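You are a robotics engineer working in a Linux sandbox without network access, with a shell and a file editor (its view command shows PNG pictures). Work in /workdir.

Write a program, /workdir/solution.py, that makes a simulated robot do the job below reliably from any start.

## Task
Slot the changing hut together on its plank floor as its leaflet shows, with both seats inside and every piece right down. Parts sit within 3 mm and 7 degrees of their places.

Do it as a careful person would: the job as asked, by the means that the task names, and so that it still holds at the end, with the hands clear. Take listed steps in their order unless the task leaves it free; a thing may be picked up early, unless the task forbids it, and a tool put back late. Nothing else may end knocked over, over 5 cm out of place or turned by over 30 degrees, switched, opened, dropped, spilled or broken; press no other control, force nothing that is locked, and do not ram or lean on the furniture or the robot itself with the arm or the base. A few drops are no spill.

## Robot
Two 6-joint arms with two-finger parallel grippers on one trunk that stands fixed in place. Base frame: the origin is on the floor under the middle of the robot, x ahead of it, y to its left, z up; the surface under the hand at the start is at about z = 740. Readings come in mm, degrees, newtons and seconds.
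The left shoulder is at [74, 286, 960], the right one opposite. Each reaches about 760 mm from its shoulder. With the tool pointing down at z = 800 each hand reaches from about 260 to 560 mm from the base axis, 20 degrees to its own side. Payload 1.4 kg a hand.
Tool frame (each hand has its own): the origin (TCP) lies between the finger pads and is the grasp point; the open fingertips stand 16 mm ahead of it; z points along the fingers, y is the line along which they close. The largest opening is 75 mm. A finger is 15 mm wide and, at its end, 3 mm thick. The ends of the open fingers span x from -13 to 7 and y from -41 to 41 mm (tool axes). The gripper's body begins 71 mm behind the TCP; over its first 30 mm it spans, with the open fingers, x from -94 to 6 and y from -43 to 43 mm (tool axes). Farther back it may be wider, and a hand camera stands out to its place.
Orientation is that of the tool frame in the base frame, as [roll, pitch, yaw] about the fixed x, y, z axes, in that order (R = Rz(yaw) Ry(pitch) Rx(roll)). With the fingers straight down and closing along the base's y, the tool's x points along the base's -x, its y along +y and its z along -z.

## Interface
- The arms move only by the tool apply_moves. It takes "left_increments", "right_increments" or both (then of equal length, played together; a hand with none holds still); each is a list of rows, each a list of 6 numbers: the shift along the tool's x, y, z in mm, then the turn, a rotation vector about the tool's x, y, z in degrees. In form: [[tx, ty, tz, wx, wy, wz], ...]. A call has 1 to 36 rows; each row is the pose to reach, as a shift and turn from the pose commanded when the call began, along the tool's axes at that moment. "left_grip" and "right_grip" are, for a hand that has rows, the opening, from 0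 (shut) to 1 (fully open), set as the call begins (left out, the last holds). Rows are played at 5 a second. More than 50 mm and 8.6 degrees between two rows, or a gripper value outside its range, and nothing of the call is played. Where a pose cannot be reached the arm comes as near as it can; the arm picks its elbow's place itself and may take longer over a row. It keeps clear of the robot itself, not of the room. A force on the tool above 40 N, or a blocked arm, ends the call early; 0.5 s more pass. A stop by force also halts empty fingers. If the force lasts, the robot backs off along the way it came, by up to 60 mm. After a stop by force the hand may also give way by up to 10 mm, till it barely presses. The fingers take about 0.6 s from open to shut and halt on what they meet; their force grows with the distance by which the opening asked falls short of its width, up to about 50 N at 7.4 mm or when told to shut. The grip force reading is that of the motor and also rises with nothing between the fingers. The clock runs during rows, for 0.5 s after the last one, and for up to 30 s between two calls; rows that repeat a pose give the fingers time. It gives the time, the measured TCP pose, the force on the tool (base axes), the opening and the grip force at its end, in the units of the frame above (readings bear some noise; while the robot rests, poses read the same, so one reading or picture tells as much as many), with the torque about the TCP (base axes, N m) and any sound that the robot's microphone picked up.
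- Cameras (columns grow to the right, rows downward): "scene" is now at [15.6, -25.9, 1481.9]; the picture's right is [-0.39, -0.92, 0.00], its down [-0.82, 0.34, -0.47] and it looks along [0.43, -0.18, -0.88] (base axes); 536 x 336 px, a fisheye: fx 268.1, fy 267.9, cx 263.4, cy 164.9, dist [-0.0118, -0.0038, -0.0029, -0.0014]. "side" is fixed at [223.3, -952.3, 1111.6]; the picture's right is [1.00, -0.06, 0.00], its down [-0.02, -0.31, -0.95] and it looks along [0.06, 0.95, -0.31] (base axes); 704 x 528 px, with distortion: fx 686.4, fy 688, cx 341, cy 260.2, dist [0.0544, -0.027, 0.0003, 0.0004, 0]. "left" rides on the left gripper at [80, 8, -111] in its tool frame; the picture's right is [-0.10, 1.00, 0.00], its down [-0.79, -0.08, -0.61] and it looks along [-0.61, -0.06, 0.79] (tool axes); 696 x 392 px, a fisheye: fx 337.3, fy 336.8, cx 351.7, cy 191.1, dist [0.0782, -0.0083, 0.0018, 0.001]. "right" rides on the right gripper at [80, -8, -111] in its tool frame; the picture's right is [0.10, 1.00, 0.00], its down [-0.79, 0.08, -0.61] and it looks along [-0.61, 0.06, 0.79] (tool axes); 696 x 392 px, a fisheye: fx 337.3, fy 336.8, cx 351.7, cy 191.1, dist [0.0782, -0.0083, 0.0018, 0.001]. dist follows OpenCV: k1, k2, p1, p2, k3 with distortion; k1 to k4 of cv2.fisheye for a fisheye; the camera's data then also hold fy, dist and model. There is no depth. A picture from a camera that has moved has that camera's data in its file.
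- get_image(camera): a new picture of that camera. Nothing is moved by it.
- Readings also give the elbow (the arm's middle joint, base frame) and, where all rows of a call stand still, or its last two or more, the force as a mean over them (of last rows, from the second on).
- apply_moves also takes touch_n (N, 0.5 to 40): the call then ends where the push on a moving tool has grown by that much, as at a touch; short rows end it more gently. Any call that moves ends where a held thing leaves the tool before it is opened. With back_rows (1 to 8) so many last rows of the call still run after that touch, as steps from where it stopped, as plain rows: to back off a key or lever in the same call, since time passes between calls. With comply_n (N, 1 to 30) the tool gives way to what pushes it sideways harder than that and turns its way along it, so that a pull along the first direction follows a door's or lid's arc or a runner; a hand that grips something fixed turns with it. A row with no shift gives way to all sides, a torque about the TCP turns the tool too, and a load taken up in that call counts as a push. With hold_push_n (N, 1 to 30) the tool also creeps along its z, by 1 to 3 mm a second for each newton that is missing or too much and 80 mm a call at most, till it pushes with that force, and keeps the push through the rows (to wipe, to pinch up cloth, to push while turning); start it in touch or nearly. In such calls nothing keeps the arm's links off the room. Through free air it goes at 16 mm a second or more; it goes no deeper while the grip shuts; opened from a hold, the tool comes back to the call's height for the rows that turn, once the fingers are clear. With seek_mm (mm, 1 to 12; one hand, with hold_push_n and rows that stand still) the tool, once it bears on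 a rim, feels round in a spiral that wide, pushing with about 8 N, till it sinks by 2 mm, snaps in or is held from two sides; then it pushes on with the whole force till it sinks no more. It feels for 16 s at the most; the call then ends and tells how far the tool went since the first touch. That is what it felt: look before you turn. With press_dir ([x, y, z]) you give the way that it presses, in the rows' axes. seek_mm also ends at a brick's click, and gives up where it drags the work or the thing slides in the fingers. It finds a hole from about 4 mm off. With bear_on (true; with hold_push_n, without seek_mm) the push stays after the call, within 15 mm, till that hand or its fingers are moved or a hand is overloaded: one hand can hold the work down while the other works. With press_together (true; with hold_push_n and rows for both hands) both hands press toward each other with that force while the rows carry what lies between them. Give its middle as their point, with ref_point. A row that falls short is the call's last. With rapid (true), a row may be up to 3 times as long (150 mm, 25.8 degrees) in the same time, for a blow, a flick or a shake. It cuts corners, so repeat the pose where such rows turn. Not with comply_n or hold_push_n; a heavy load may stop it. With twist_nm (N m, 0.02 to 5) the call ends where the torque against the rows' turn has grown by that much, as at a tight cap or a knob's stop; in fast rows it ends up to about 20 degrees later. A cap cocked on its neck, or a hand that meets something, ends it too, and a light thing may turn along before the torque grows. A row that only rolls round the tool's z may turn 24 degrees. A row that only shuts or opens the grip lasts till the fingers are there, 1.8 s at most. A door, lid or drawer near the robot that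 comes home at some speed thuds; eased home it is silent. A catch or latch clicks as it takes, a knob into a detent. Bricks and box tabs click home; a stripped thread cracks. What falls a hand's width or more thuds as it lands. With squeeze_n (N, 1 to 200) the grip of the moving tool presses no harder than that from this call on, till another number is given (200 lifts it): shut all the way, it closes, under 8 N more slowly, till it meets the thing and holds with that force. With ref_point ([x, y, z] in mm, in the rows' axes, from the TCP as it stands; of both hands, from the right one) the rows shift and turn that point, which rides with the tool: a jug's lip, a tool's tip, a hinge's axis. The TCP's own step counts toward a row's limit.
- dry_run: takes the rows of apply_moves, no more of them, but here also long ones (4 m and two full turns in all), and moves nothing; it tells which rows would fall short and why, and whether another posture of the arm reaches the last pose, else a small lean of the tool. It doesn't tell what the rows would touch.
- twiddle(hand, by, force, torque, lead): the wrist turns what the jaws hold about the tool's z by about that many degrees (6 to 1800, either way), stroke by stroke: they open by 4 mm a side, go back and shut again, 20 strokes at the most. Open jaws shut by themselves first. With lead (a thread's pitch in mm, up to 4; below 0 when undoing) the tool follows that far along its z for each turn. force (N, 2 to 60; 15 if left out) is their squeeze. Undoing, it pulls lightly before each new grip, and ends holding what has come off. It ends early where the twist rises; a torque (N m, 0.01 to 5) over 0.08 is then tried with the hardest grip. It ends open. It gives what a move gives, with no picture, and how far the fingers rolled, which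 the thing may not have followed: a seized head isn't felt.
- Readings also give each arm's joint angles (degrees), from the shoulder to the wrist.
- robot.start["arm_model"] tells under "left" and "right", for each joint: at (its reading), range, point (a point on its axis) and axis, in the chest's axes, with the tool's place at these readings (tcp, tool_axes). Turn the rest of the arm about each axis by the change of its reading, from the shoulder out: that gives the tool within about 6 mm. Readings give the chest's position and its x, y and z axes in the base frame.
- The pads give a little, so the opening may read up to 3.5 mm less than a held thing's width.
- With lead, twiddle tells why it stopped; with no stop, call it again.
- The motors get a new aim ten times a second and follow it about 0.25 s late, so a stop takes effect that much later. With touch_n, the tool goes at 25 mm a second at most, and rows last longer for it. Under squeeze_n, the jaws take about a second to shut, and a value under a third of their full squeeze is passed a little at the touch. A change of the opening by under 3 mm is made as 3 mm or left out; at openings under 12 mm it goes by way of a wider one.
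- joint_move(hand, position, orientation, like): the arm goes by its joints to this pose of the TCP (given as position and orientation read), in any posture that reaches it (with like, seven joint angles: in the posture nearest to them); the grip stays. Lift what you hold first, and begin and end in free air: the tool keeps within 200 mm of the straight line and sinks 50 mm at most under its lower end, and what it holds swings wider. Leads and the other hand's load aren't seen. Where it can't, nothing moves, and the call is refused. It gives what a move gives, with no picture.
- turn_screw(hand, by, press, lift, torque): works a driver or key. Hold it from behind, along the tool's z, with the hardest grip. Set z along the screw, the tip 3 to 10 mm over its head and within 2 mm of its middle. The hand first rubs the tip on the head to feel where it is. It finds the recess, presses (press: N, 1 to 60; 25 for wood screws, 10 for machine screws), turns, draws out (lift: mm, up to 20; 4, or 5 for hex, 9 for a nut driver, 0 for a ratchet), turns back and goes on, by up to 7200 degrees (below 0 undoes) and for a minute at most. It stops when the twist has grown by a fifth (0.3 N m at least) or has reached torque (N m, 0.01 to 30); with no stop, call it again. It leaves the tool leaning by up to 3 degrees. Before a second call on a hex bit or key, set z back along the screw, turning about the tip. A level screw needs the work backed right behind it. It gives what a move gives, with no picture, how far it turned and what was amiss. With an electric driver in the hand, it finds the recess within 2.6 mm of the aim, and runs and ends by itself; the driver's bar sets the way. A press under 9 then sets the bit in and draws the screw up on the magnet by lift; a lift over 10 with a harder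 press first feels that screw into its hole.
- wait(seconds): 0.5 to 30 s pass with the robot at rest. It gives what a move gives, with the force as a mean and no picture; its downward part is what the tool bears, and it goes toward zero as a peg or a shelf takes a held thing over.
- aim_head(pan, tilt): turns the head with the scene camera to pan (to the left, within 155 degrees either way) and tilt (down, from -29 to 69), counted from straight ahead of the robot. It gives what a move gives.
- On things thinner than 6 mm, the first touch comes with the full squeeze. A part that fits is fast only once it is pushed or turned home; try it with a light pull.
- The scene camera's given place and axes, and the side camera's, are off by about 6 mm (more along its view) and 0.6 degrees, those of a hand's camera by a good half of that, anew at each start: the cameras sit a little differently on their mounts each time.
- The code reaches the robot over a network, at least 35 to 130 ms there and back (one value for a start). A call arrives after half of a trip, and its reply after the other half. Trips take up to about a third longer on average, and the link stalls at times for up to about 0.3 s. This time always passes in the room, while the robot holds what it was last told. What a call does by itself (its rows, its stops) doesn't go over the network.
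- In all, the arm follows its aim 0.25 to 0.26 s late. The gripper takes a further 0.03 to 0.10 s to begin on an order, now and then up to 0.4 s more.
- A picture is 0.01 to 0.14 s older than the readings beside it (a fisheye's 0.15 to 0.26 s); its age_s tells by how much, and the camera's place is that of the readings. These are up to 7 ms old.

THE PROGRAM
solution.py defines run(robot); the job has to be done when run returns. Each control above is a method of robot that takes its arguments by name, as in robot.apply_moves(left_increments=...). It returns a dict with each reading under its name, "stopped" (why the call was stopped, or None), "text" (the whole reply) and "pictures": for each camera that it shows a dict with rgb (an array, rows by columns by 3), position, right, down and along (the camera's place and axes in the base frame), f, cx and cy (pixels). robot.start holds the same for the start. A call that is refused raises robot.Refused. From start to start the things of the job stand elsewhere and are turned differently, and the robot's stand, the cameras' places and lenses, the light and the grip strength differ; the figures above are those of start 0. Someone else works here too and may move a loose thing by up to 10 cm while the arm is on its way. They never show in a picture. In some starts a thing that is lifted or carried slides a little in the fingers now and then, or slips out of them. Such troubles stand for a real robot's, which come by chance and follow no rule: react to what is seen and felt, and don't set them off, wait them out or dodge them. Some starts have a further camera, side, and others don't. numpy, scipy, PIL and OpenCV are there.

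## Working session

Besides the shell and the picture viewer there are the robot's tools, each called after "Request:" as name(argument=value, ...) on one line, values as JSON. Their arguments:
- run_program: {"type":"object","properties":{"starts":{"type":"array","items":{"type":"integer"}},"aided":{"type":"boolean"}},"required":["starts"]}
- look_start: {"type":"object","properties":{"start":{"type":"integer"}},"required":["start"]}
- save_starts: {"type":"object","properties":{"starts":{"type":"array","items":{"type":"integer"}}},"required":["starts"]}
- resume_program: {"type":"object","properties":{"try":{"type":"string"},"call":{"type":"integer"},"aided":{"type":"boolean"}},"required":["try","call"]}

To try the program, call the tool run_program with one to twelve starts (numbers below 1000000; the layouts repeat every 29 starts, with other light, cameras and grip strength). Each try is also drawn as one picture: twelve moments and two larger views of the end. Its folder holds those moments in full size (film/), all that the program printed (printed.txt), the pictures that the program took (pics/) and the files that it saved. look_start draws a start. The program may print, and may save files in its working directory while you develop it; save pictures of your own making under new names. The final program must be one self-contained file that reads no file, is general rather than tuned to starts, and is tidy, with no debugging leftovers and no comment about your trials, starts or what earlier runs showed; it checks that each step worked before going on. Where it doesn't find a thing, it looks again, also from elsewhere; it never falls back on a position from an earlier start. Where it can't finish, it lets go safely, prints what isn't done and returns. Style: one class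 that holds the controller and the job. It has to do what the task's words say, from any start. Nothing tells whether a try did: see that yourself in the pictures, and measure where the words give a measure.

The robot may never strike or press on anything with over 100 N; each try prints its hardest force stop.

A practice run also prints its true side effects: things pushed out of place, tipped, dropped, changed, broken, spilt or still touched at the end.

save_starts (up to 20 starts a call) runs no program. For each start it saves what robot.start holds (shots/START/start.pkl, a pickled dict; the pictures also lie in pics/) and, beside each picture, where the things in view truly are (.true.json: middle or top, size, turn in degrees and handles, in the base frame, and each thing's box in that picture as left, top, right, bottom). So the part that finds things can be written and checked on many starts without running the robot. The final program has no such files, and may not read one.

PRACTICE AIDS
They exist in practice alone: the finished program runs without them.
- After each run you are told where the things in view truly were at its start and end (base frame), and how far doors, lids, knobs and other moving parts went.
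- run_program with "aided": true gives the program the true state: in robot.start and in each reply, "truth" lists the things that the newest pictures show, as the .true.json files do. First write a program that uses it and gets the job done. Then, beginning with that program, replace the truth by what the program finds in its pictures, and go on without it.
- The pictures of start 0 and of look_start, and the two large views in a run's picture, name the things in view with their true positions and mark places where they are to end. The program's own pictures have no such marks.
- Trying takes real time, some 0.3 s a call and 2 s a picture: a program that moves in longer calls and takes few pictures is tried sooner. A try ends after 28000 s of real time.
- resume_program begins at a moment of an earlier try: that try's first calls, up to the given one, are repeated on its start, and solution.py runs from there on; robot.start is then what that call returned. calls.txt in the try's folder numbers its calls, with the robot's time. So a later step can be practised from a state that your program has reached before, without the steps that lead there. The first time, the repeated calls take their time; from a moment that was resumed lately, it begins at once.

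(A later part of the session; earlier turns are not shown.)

View /tmp/v.png

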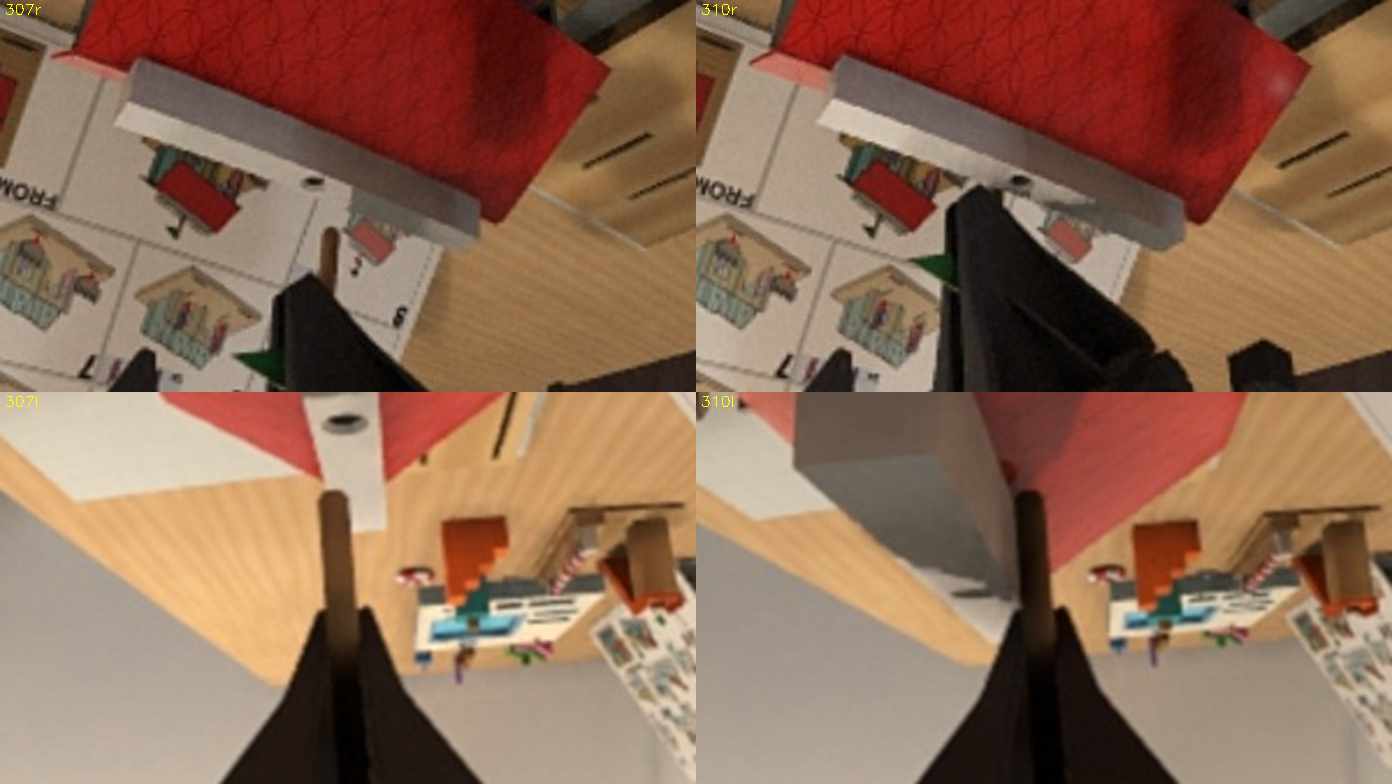

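```bash
cd /workdir; ls; ls dev dev/src; wc -l dev/src/*; cat dev/src/00_head.py dev/src/05_kit.py
```

```text
dev
pics
runs
shots
solution.py
start0
dev:
base0.py
build.sh
camlib.py
e1.py
e2.py
e3.py
e4.py
e5.py
e6.py
e7.py
e8.py
final.py
joints.py
mock.py
plot.py
reach.py
sheet.py
src
src_v1
src_v2
sub.py
sum.py
trace.py
vis.py

dev/src:
00_head.py
05_kit.py
07_pieces.py
10_job.py
15_arms.py
17_plan.py
20_vision.py
25_seeing.py
90_run.py
  111 dev/src/00_head.py
  208 dev/src/05_kit.py
   65 dev/src/07_pieces.py
  191 dev/src/10_job.py
  180 dev/src/15_arms.py
  172 dev/src/17_plan.py
  245 dev/src/20_vision.py
  168 dev/src/25_seeing.py
    3 dev/src/90_run.py
 1343 total
"""Slots the changing hut together on its plank floor.

The program carries a drawing of the kit. It renders that drawing for a camera
and fits the edges to the picture, which gives the true place of the hand and of
each piece. Lengths are in mm and angles in degrees. Poses are 4 x 4 matrices in
the floor's frame (origin in the middle of its top, x to its back, z up) unless
they are called readings, which are in the robot's base frame.
"""
from contextlib import contextmanager, suppress
from itertools import product
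from types import SimpleNamespace as Record

import cv2
import numpy as np
from scipy.spatial import ConvexHull
from scipy.spatial.transform import Rotation

inv = np.linalg.inv
norm = np.linalg.norm

JOINTS = [0, 1, 3, 4, 5, 6]                         # the readings that belong to real joints
FRICTION = np.array([.45, .33, .9, .75, .8, .74])   # how far each joint trails its command
DRAG = np.array([0, .115, 0, .3, 0, 0])             # and how much further for each unit of its load
NEUTRAL = np.array([20., 20, 95, 60, 90, 0])
PARKED = np.array([-20., -15, 105, 65, 90, 0])
SAME = np.eye(4)


class Trouble(Exception):
    """A step did not work, and the piece has to be tried again."""


# ------------------------------------------------------------------- poses

def frame(at=(0, 0, 0), turn=(0, 0, 0)):
    """The pose with this origin and this rotation vector."""
    pose = np.eye(4)
    pose[:3, :3] = cv2.Rodrigues(np.radians(np.asarray(turn, float)))[0]
    pose[:3, 3] = at
    return pose


def six(pose):
    """A pose as its origin and rotation vector."""
    return np.concatenate([pose[:3, 3], np.degrees(cv2.Rodrigues(pose[:3, :3])[0][:, 0])])


def difference(pose, other):
    """The shift and turn that lead from one pose to the other, along the floor's axes."""
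    step = six(other @ inv(pose))
    step[:3] = other[:3, 3] - pose[:3, 3]
    return step


def displaced(pose, step):
    """The pose after a shift and turn along the floor's axes."""
    return frame(pose[:3, 3] + step[:3], step[3:]) @ frame(-pose[:3, 3]) @ pose


def nudged(pose, step):
    """The pose after a shift and turn along its own axes."""
    return pose @ frame(step[:3], step[3:])


def raised(pose, height):
    return frame((0, 0, height)) @ pose


def apply(pose, points):
    return np.asarray(points) @ pose[:3, :3].T + pose[:3, 3]


def flat(x, y, z, yaw=0):
    return frame((x, y, z), (0, 0, yaw))


def between(path, marks, places):
    """The rows of a path, which lie at these marks, interpolated at other places."""
    return np.stack([np.interp(places, marks, column) for column in np.transpose(path)], 1)


def cross(a, b):
    return a[..., [1, 2, 0]] * b[..., [2, 0, 1]] - a[..., [2, 0, 1]] * b[..., [1, 2, 0]]


def twists(axes, points, at):
    """The shift and turn at a place for one degree about each axis, as columns."""
    return np.vstack([np.radians(cross(axes, at - points)).T, axes.T])


def hand_pose(at, yaw=0, pitch=0, roll=0):
    """A tool pointing down, then rolled, pitched forward and yawed."""
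    return frame(at, (0, 0, yaw)) @ frame(turn=(0, -pitch, 0)) @ frame(turn=(roll, 0, 0)) @ frame(turn=(0, 180, 0))


def project(lens, points):
    """Pixels of points that are given in a fisheye camera's frame."""
    radius = np.hypot(points[..., 0], points[..., 1]) + 1e-9
    angle = np.arctan2(radius, points[..., 2])
    scale = angle * np.polyval(lens.poly, np.minimum(angle, 1.4) ** 2) / radius
    return points[..., :2] * scale[..., None] * lens.focal + lens.centre


def unproject(lens, pixels):
    """Rays with z = 1 through pixels of a fisheye camera."""
    plane = (np.asarray(pixels, float) - lens.centre) / lens.focal
    radius = norm(plane, axis=-1) + 1e-9
    angles = np.linspace(0, 1.4, 3000)
    angle = np.interp(radius, angles * np.polyval(lens.poly, angles ** 2), angles)
    return np.concatenate([plane * (np.tan(angle) / radius)[..., None], np.ones_like(radius)[..., None]], -1)


# ------------------------------------------------------------------ shapes

WOOD, PLANK, SEAM, TABLE = (210, 170, 110), (215, 180, 115), (165, 130, 80), (205, 160, 105)
GREY, CREAM, WHITE, BLACK = (190, 193, 188), (220, 208, 182), (228, 222, 215), (42, 42, 42)
TEAL, YELLOW, NAVY, GREEN = (45, 145, 128), (245, 180, 30), (28, 38, 50), (45, 110, 40)
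PINK, PURPLE, RED, ORANGE = (215, 95, 135), (130, 70, 170), (195, 38, 32), (240, 115, 40)
SLOT_WALL, SLOT_BED = (60, 42, 22), (110, 88, 55)
PALETTE = [WOOD, TABLE, GREY, CREAM, BLACK, TEAL, YELLOW, GREEN, PINK, PURPLE, RED, ORANGE]

GROUND = [(-900, 900, -1200, 1200, -90, -22, TABLE), (-180, 140, -360, 360, -22, -16, GREY),
          (-95, 95, -110, 110, -16, 0, PLANK), (-150, 120, 145, 335, -16, -2, WOOD), (55, 128, -340, -150, -16, -2, WOOD)]
BEAM = (-80, 161, -435, 435, 790, 860)              # the robot's shoulder beam, in its base frame


def face(corners, colour, outward):
    """A convex face. With no colour it is an opening in what was drawn before."""
    corners = np.array(corners, float)
    normal = np.cross(corners, np.roll(corners, -1, 0)).sum(0)
    if norm(normal) < 1e-6:
        return []
    if normal @ outward < 0:
        corners, normal = corners[::-1], -normal
    return [(corners, normal / norm(normal), colour)]


def tube(ring, other, colour, sign=1):
    """The faces between two convex rings; with sign -1 they are seen from inside."""
    ring, other = np.array(ring, float), np.array(other, float)
    middle = (ring.mean(0) + other.mean(0)) / 2
    quads = [np.array([ring[i - 1], ring[i], other[i], other[i - 1]]) for i in range(len(ring))]
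    return [f for quad in quads for f in face(quad, colour, sign * (quad.mean(0) - middle))]


def solid(ring, other, colour):
    along = np.mean(other, 0) - np.mean(ring, 0)
    return tube(ring, other, colour) + face(ring, colour, -along) + face(other, colour, along)


def oblong(x0, x1, y0, y1, z):
    return [(x0, y0, z), (x1, y0, z), (x1, y1, z), (x0, y1, z)]


def box(x0, x1, y0, y1, z0, z1, colour):
    return solid(oblong(x0, x1, y0, y1, z0), oblong(x0, x1, y0, y1, z1), colour)


def circle(x, y, z, radius, count=16):
    return [(x + radius * np.cos(a), y + radius * np.sin(a), z) for a in np.arange(count) * 2 * np.pi / count]


def pit(mouth, throat, depth):
    """A blind hole whose mouth narrows to its throat."""
    bed = np.array(throat) * (1, 1, 0) + (0, 0, mouth[0][2] - depth)
    return (face(mouth, None, (0, 0, 1)) + tube(mouth, throat, WOOD, -1) + tube(throat, bed, SLOT_WALL, -1)
            + face(bed, SLOT_BED, (0, 0, 1)))


def slot(x, y, z, size_x, size_y, lead=1.2, depth=11):
    a, b = size_x / 2, size_y / 2
    return pit(oblong(x - a - lead, x + a + lead, y - b - lead, y + b + lead, z),
               oblong(x - a, x + a, y - b, y + b, z - 2), depth)


def round_hole(x, y, z, radius, depth):
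    return pit(circle(x, y, z, radius + 1.2), circle(x, y, z - 2, radius), depth)


def plate(bottom, top, colours, rim, stripe=1000):
    """A 3 mm plate in the x-z plane, from the right halves of its lower and upper outline."""
    bottom, top = (np.array([(-x, z) for x, z in half[::-1]] + half, float) for half in (bottom, top))
    cuts = [x for x in (np.arange(-9, 9) + .5) * stripe if abs(x) < top[-1, 0]]
    cuts = np.unique(np.round(np.r_[bottom[:, 0], top[:, 0], cuts], 3))
    faces = []
    for a, b in zip(cuts, cuts[1:]):
        corners = [(x, np.interp(x + inward, *line.T)) for x, inward, line in
                   ((a, 1e-4, bottom), (b, -1e-4, bottom), (b, -1e-4, top), (a, 1e-4, top))]
        colour = colours[round((a + b) / 2 / stripe) % len(colours)]
        for side in (-1, 1):
            faces += face([(x, 1.5 * side, z) for x, z in corners], colour, (0, side, 0))
    outline = np.vstack([bottom, top[::-1]])
    for (x0, z0), (x1, z1) in zip(outline, np.roll(outline, -1, 0)):
        faces += face([(x0, -1.5, z0), (x1, -1.5, z1), (x1, 1.5, z1), (x0, 1.5, z0)], rim, (z1 - z0, 0, x0 - x1))
    return faces


def painted(corners, colour, layer):
    """A patch of paint on both sides of a plate; corners are (x, z, ...)."""
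    return [f for side in (-1, 1)
            for f in face([(c[0], side * (1.5 + .02 * layer), c[1]) for c in corners], colour, (0, side, 0))]


def porthole(z, radius, ring):
    return painted(circle(0, z, 0, ring), CREAM, 1) + painted(circle(0, z, 0, radius), NAVY, 2)


def tab(half, width):
    return [(half - 2, -10), (half, -7), (half, 0), (width, 0)]


def gable_faces():
    top = [(0, 108), (36, 83.1), (38.2, 72), (38.2, 38), (41.8, 38), (41.8, 72), (44, 77.5), (52, 72)]
    return plate(tab(25, 52), top, (CREAM, TEAL), CREAM, 10.4) + porthole(70, 8.2, 11)


def wall_faces(colours, doorway):
    notch = [(-4.5, 0), (-1.9, 7), (-1.9, 38), (1.9, 38), (1.9, 7), (4.5, 0)]
    bottom = notch[3:] + doorway + [(70 + x, z) for x, z in notch] + [(83, 0)]
    return plate(bottom, [(83, 76)], colours, CREAM, 10.4)


def door_faces(colour):
    return (plate(tab(11, 16), [(16, 56)], (colour,), CREAM) + porthole(42, 6, 8)
            + painted(oblong(-12, 12, 4, 25.5, 0), CREAM, 1) + painted(oblong(-11.2, 11.2, 4.8, 24.7, 0), colour, 2))


def fence_faces():
    top = [(x + dx, z) for x in (0, 12, 24) for dx, z in ((-4, 19), (-4, 28), (0, 34), (4, 28), (4, 19))]
    return plate(tab(18, 28), top[2:-1], (CREAM,), CREAM)


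def seat_faces():
    return box(-18, 18, -8, 8, 0, 24, WOOD) + box(-23, 23, -10, 10, 24, 28, ORANGE)


def roof_faces():
    faces = box(-75, 75, -7, 7, 45, 61, WHITE) + round_hole(0, 0, 61, 3.3, 14)
    for side in (-1, 1):
        section = [(0, 42.5), (side * 61.3, 0), (side * 63, 2.5), (0, 46.1)]
        faces += solid([(-88, y, z) for y, z in section], [(88, y, z) for y, z in section], RED)
        end = [(0, 42.5), (-26, 24.5), (26, 24.5)]
        faces += solid([(side * 73, y, z) for y, z in end], [(side * 76, y, z) for y, z in end], RED)
    return faces


def flag_faces():
    pennant = [(3, 44), (30, 53), (3, 62)]
    return (solid(circle(0, 0, 0, 3, 10), circle(0, 0, 62, 3, 10), WOOD)
            + solid([(x, -.5, z) for x, z in pennant], [(x, .5, z) for x, z in pennant], GREEN))


def board_faces():
    """The work board with the plank floor and the two racks."""
    faces = [f for *extent, colour in GROUND[1:] for f in box(*extent, colour)]
    for x in range(-84, 85, 12):
        faces += face(oblong(x - .3, x + .3, -110, 110, .02), SEAM, (0, 0, 1))
    for x, y, z in [(30, y, 0) for y in (-70, 0, 70)] + [(60, y, -2) for y in (170, 220, 270)]:
        faces += slot(x, y, z, 50.6, 3.6)
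    for x, y, z in (-31, 53, 0), (-31, -53, 0), (-55, 170, -2), (-55, 220, -2):
        faces += slot(x, y, z, 22.6, 3.6)
    for x, y, z in (-83, 72, 0), (-83, -72, 0), (-135, 180, -2), (-135, 270, -2):
        faces += slot(x, y, z, 3.6, 36.6)
    for x, y in (50, 35), (50, -35):
        faces += slot(x, y, 0, 16.6, 36.6)
    for x in 68, 115:
        faces += slot(x, -245, -2, 3.6, 167)
    return faces + round_hole(-55, 290, -2, 3.3, 13)


def finger_faces(side):
    """One finger in the tool's frame, with its pad at y = 0."""
    sections = [(16, -6, 0, 3), (8, -14, 0, 3.8), (-14, -36, 1.5, 8.5), (-47, -90, 5, 23), (-61, -94, 4, 24.5)]
    rings = [oblong(back, 6, side * inner, side * outer, z) for z, back, inner, outer in sections]
    return [f for a, b in zip(rings, rings[1:]) for f in solid(a, b, BLACK)]


def palm_blocks():
    """The gripper's body, the wrist and the hand camera in the tool's frame."""
    return [box(-94, 6, -52, 52, -90, -61, BLACK), box(-74, -14, -30, 30, -205, -90, BLACK),
            box(-14, 76, -10, 10, -128, -120, BLACK), box(74, 104, -22, 22, -138, -104, BLACK)]


def hull(points):
    """The planes of the convex hull of points."""
    return np.unique(ConvexHull(np.reshape(points, (-1, 3))).equations.round(4), axis=0)


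def block(x0, x1, y0, y1, z0, z1):
    return hull(list(product((x0, x1), (y0, y1), (z0, z1))))


def skin(faces, spacing):
    """Points all over the faces."""
    points = []
    for corners, _, _ in faces:
        for triangle in (corners[[0, i - 1, i]] for i in range(2, len(corners))):
            count = int(2 * np.ptp(triangle, axis=0).max() / spacing) + 1
            a, b = np.tril_indices(count + 1)
            points.append(np.stack([count - a, a - b, b], 1) @ triangle / count)
    points = np.vstack(points)
    points = points[np.argsort(-norm(points - points.mean(0), axis=1))]
    return points[np.unique(np.floor(points / spacing), axis=0, return_index=True)[1]]


def shape(faces):
    """Faces packed for drawing."""
    rims = [(c[:, None] + (np.roll(c, -1, 0) - c)[:, None] * np.arange(4)[:, None] / 4).reshape(-1, 3)
            for c, _, _ in faces]
    return Record(rims=np.vstack(rims), starts=np.cumsum([0] + [len(r) for r in rims]),
                  normals=np.array([n for _, n, _ in faces]), opening=[c is None for _, _, c in faces],
                  colours=np.array([c or BLACK for _, _, c in faces], float), planes=hull(np.vstack(rims)))


def body(mesh, pose, weight=0., masks=False):
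    """A thing in the drawing. Its edges count with weight; one that masks hides the edges near its outline."""
    return Record(shape=mesh, pose=pose, weight=weight, masks=masks, score=0, count=0)
```

```bash
cd /workdir; cat dev/src/07_pieces.py dev/src/10_job.py
```

```text
# ------------------------------------------------------------------ pieces

def grips_at(spots, width, best_pitch):
    """Ways to hold a piece across its y at these (x, z, cost), from either end and at many pitches."""
    return [Record(pose=hand_pose((x, 0, z), yaw, pitch), width=width, cost=cost + abs(pitch - best_pitch) / 15)
            for (x, z, cost), yaw, pitch in product(spots, (0, 180), range(-20, 71, 10))]


def seat_grips():
    """A seat is held across its top or, which also serves for a tipped one, by the ends of its top."""
    lengthwise = [Record(pose=hand_pose((0, 0, 26), yaw, pitch) @ frame((0, 0, -back)), width=46,
                         cost=1 + back / 6 + min(abs(pitch - 10), 45) / 15)
                  for yaw, pitch, back in product((90, -90), range(-115, 116, 5), (6, 12))]
    return grips_at([(0, 31, 0)], 20, 10) + lengthwise


def piece(name, faces, colour, start, goal, grips, guides, **more):
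    """A piece of the kit.

    Each of its guides is something that it has to slip into or over: the heights over its place at which it meets
    it and is through, and how far to feel for it along x and y.
    stops are places where it may wait for the other hand or for a new grip; lies are the ways it rests when loose.
    """
    part = body(shape(faces), start)
    vars(part).update(dict(name=name, colour=colour, goal=goal, grips=grips, guides=guides, skin=skin(faces, 6),
                           stops=[], lies=[], turns=[0], loose=start is None, away=0, give=1.5), **more)
    part.feet = part.skin[part.skin[:, 2] < part.skin[:, 2].min() + 1]
    return part


def leaflet_steps():
    """The pieces in the order of the leaflet, with their places in the racks and in the hut."""
    floor_slot = [(10, 5, 1.5, 3.5)]
    tipped = [frame((0, 0, 8), (turn, 0, 0)) for turn in (85, -85)]
    spots = list(product([(-45, 0, 0), (-135, -40, -16), (-135, 60, -16)], range(0, 360, 30)))
    upright = [flat(*at, yaw) @ frame((0, 0, abs(lean) / 7), (lean, 0, 0)) for at, yaw in spots for lean in (0, 12, -12)
               if yaw < 180]
    seats = [piece("seat", seat_faces(), ORANGE, None, flat(50, y, -11, 90), seat_grips(), [(11, 5, 3, 3)],
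                   turns=[0, 180], lies=[SAME] + tipped,
                   stops=[upright, [flat(*at, yaw) @ tipped[0] for at, yaw in spots]]) for y in (35, -35)]
    gables = [piece("gable", gable_faces(), TEAL, flat(60, 220 + 50 * i, -2), flat(30, 70 * i, 0),
                    grips_at([(0, 90, 0), (15, 80, 1), (-15, 80, 1)], 3, 10), floor_slot,
                    stops=[[flat(30, 70 * j, 0)] for j in range(i + 1, 2)]) for i in (-1, 0, 1)]
    along = [(x, z, abs(x) / 25 + (z - 66) / 6) for x in range(-70, 71, 10) for z in (66, 73, 80)]
    walls = [piece(name, wall_faces(colours, doorway), colours[1], flat(rack, -245, -13, 90), flat(x, 0, 0, 90),
                   grips_at(along, 3, 10), [(83, 68, 0, 3.5), (38, 30, 12, 0)], give=6)
             for name, colours, doorway, rack, x in (
                 ("plain wall", (CREAM, TEAL), [], 115, 70),
                 ("doorway wall", (WHITE, YELLOW), [(19, 0), (19, 58), (51, 58), (51, 0)], 68, -10))]
    corner = [(0, 46, 0), (-7, 48, .3), (-11, 52, .8), (-12, 57, 1.5), (-16, 55, 2.5)]
    doors = [piece(name, door_faces(colour), colour, flat(-55, rack, -2), flat(-31, y, 0), grips_at(corner, 3, 20), floor_slot,
                   away=15, stops=[[flat(-31, -y, 0)]] * (y < 0))
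             for name, colour, rack, y in (("purple door", PURPLE, 220, -53), ("pink door", PINK, 170, 53))]
    fences = [piece("fence", fence_faces(), CREAM, flat(-135, rack, -2, 90), flat(-83, y, 0, 90),
                    grips_at([(0, 24, 0)], 3, 10), floor_slot,
                    stops=[[flat(-83, -y, 0, 90)]] * (y < 0)) for rack, y in ((180, -72), (270, 72))]
    roof = piece("roof", roof_faces(), RED, None, flat(30, 0, 65.5, 90),
                 grips_at([(x, 61.5, abs(x) / 20) for x in range(-60, 61, 20)], 14, 10), [(19, 11, 6, 0)],
                 turns=[0, 180], lies=[SAME], give=3)
    flag = piece("flag", flag_faces(), GREEN, flat(-55, 290, -14.5, 90) @ frame(turn=(0, 4, 0)), flat(30, 0, 114, -90),
                 grips_at([(0, 38, 0), (0, 48, 1)], 6, 20), [(13, 6, 3, 3)],
                 stops=[[flat(-55, 290, -14.5, -90)]] + [[flat(30, 0, 114, turn - 90)] for turn in (40, -40, 80, -80)])
    return seats + gables + walls + doors + fences + [roof, flag]


class HutBuilder:
    """The controller for both arms, and the job."""

    def __init__(self, robot):
        self.robot = robot
        self.lenses = {}
        self.base = flat(-435, 30, -762)                # the robot's base frame; a guess until the floor is found
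        self.board, self.beam = body(shape(board_faces()), SAME), body(shape(box(*BEAM, BLACK)), self.base, masks=True)
        self.finger = {side: shape(finger_faces(side)) for side in (-1, 1)}
        self.finger_skin = {side: skin(finger_faces(side), 4) for side in (-1, 1)}
        self.palm, self.palm_skin = [shape(faces) for faces in palm_blocks()], skin(sum(palm_blocks(), []), 10)
        self.parts = leaflet_steps()
        self.arms = [self.arm_of(name) for name in ("left", "right")]

    # ------------------------------------------------------------- the job

    def build(self):
        todo = list(self.parts)
        try:
            self.get_bearings()
            while todo:
                self.install(todo[0])
                todo.pop(0)
        except Trouble as trouble:
            print(f"Not done: {', '.join(part.name for part in todo)} ({trouble}).")
        else:
            print("The hut is built.")
        for arm in self.arms:
            with suppress(Trouble):
                self.travel(arm, PARKED)

    def get_bearings(self):
        """Finds the floor, and how each hand and its camera truly lie."""
        for arm in self.arms:
            self.follow(arm, list(np.linspace(arm.aim, PARKED, 20)), 28)
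        self.find_floor()
        for arm, y in zip(self.arms, (130, -130)):
            self.update(arm)
            mounted = found = False
            solids = self.obstacles() + [block(-300, 200, -500, 500, -20, 70)]
            for angles in self.viewpoints(arm, np.array([-60, y, 0]), solids, np.sign(y) * np.array([-20, -50, 0]),
                                          (10, 30), (300, 350, 400)):
                self.travel(arm, angles)
                mounted = mounted or self.find_camera(arm)
                found = mounted and self.look([arm])[0].found
                if found:
                    break
            if not found:
                raise Trouble(f"the {arm.name} hand's camera does not show the floor")

    def install(self, part):
        """Takes one piece to its place in the hut, trying again after any trouble."""
        part.setbacks, move = {}, None
        for _ in range(10):
            try:
                if not any(arm.part for arm in self.arms):
                    if part.pose is None:
                        self.find(part)
                    move = self.plan(part)
                    self.pick(move)
                self.put(move)
                if move.final:
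                    return
            except Trouble as trouble:
                print(f"The {part.name}: {trouble}.")
                self.recover(part)
        raise Trouble(f"the {part.name} would not go in")

    def recover(self, part):
        for arm in self.arms:
            if arm.part:
                self.fingers(arm, 0)
                if arm.gap < .8:
                    arm.part, part.pose, part.loose = None, None, True

    def pick(self, move):
        """Takes hold of the piece and lifts it."""
        arm, part, grip = move.arm, move.part, move.grip
        self.fingers(arm, 75 if part.loose else grip.width + 24)
        self.travel(arm, move.postures[4])
        expected = part.pose
        view, = self.look([arm], part, (3, 3, 1.5, 1, 1, 3) if part.loose else (.3, .3, .3, 1.5, .3, .3))
        if part.loose and not part.seen and not (view.found and self.spot(part, arm, view)):
            part.pose = None
            raise Trouble("it is no longer where it was seen")
        if norm(difference(expected, part.pose)) > 12:
            raise Trouble("it has moved")
        self.fingers(arm, grip.width + 16)
        self.reach(arm, part.pose @ grip.pose)
        self.fingers(arm, 0)
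        if not max(.8, grip.width - 4) < arm.gap < grip.width + 2:
            self.let_go(arm, grip.width)
            part.setbacks[id(grip)] = part.setbacks.get(id(grip), 0) + 2
            raise Trouble("the fingers missed it")
        arm.part, arm.hold = part, inv(arm.tool) @ part.pose
        arm.hold = self.squared(arm.hold, inv(grip.pose))
        if not self.over(part, move.goal):
            self.glide(arm, self.lifted(part), arm.hold)

    @staticmethod
    def squared(hold, planned):
        """How a piece lies in the hand once the pads have pressed it into their middle plane."""
        step = difference(planned, hold)
        return displaced(planned, step * (1, 0, 1, 0, 1, 0))

    @staticmethod
    def over(part, goal):
        """Whether a piece is so near its place that it can be brought there in a straight line."""
        miss = difference(goal, part.pose)
        return norm(miss[:2]) < 25 and norm(miss[3:]) < 15

    @contextmanager
    def watched(self, move):
        """Has the free hand look on, if there is room for it, and gives the hands whose cameras see the work."""
        watcher, path = self.other(move.arm), self.way_to_watch(move)
        if path is None:
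            yield [move.arm]
            return
        try:
            self.fingers(watcher, 75)
            self.follow(watcher, path, 28)
            yield [watcher, move.arm]
        finally:
            self.follow(watcher, path[np.abs(np.array(path) - watcher.aim).max(1).argmin()::-1], 28)

    def put(self, move):
        """Carries the piece over its place, sinks it home, lets go and checks that it sits."""
        arm, part, goal = move.arm, move.part, move.goal
        if not self.over(part, goal):
            self.travel(arm, self.solve(arm, self.hover(part, goal), move.postures[1], arm.hold)[0])
        with self.watched(move) as eyes:
            self.check_hold(eyes, part)
            self.sink(arm, goal, eyes)
            self.let_go(arm, move.grip.width)
            part.loose = not move.final and bool(part.lies)
            self.look(eyes, part, (1, 1, 1.5, 2, 1, 1))
        if move.final and not self.sits(part):
            raise Trouble("it does not sit right")

    def check_hold(self, eyes, part, improve=True):
        """Finds how the piece lies in the fingers."""
        for scale in 1, 3:
            self.look(eyes, part, (3 * scale, .5, 3 * scale, .4, 2.5 * scale, .4), improve)
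            if part.seen:
                return

    def sink(self, arm, goal, eyes):
        """Works the held piece through each of its guides, feeling for one that it has missed, and presses it home."""
        part = arm.part

        def height():
            return (apply(part.pose, part.feet) - apply(goal, part.feet))[:, 2].max()

        def work(places, swings):
            path = [arm.aim]
            for place in places:
                path.append(self.solve(arm, goal @ frame(place), path[-1], arm.hold)[0])
            self.shake(arm, path, swings)

        for top, through, *sway in part.guides:
            for attempt in range(7):
                if height() < through:
                    break
                self.glide(arm, raised(goal, top + 5), arm.hold)
                if attempt:
                    self.check_hold(eyes, part)
                    turns = np.linspace(0, 2 * np.pi, 17)[1:, None] * (1, 2) * (-1) ** attempt
                    work(np.c_[sway * np.sin(turns), np.linspace(top - 1, top - 9, 16)], 12)
                work([(0, 0, through - 10)], 2 if attempt else 4)
                self.check_hold(eyes, part, False)
            if height() > through:
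                self.glide(arm, self.hover(part, goal), arm.hold)
                raise Trouble("it does not slip in")
        for depth in 6, 6, 9, 12:
            if height() > 1.5:
                work([(0, 0, max(height() - 30, -depth))], 4)
                self.check_hold(eyes, part, False)

    def let_go(self, arm, width):
        """Opens the fingers a little and draws them straight back."""
        self.fingers(arm, width + 12)
        arm.part = None
        self.glide(arm, self.posture(arm, arm.aim).tool @ frame((0, 0, -60)))

    @staticmethod
    def sits(part):
        """Whether a piece was seen in its place, with room to spare to the 3 mm and 7 degrees allowed."""
        middle = frame(part.skin.mean(0) * (0, 0, 1))
        misses = [difference(part.goal @ flat(0, 0, 0, turn) @ middle, part.pose @ middle) for turn in part.turns]
        return part.seen and any(norm(miss[:3]) < 2.6 and norm(miss[3:]) < 6 for miss in misses)
```

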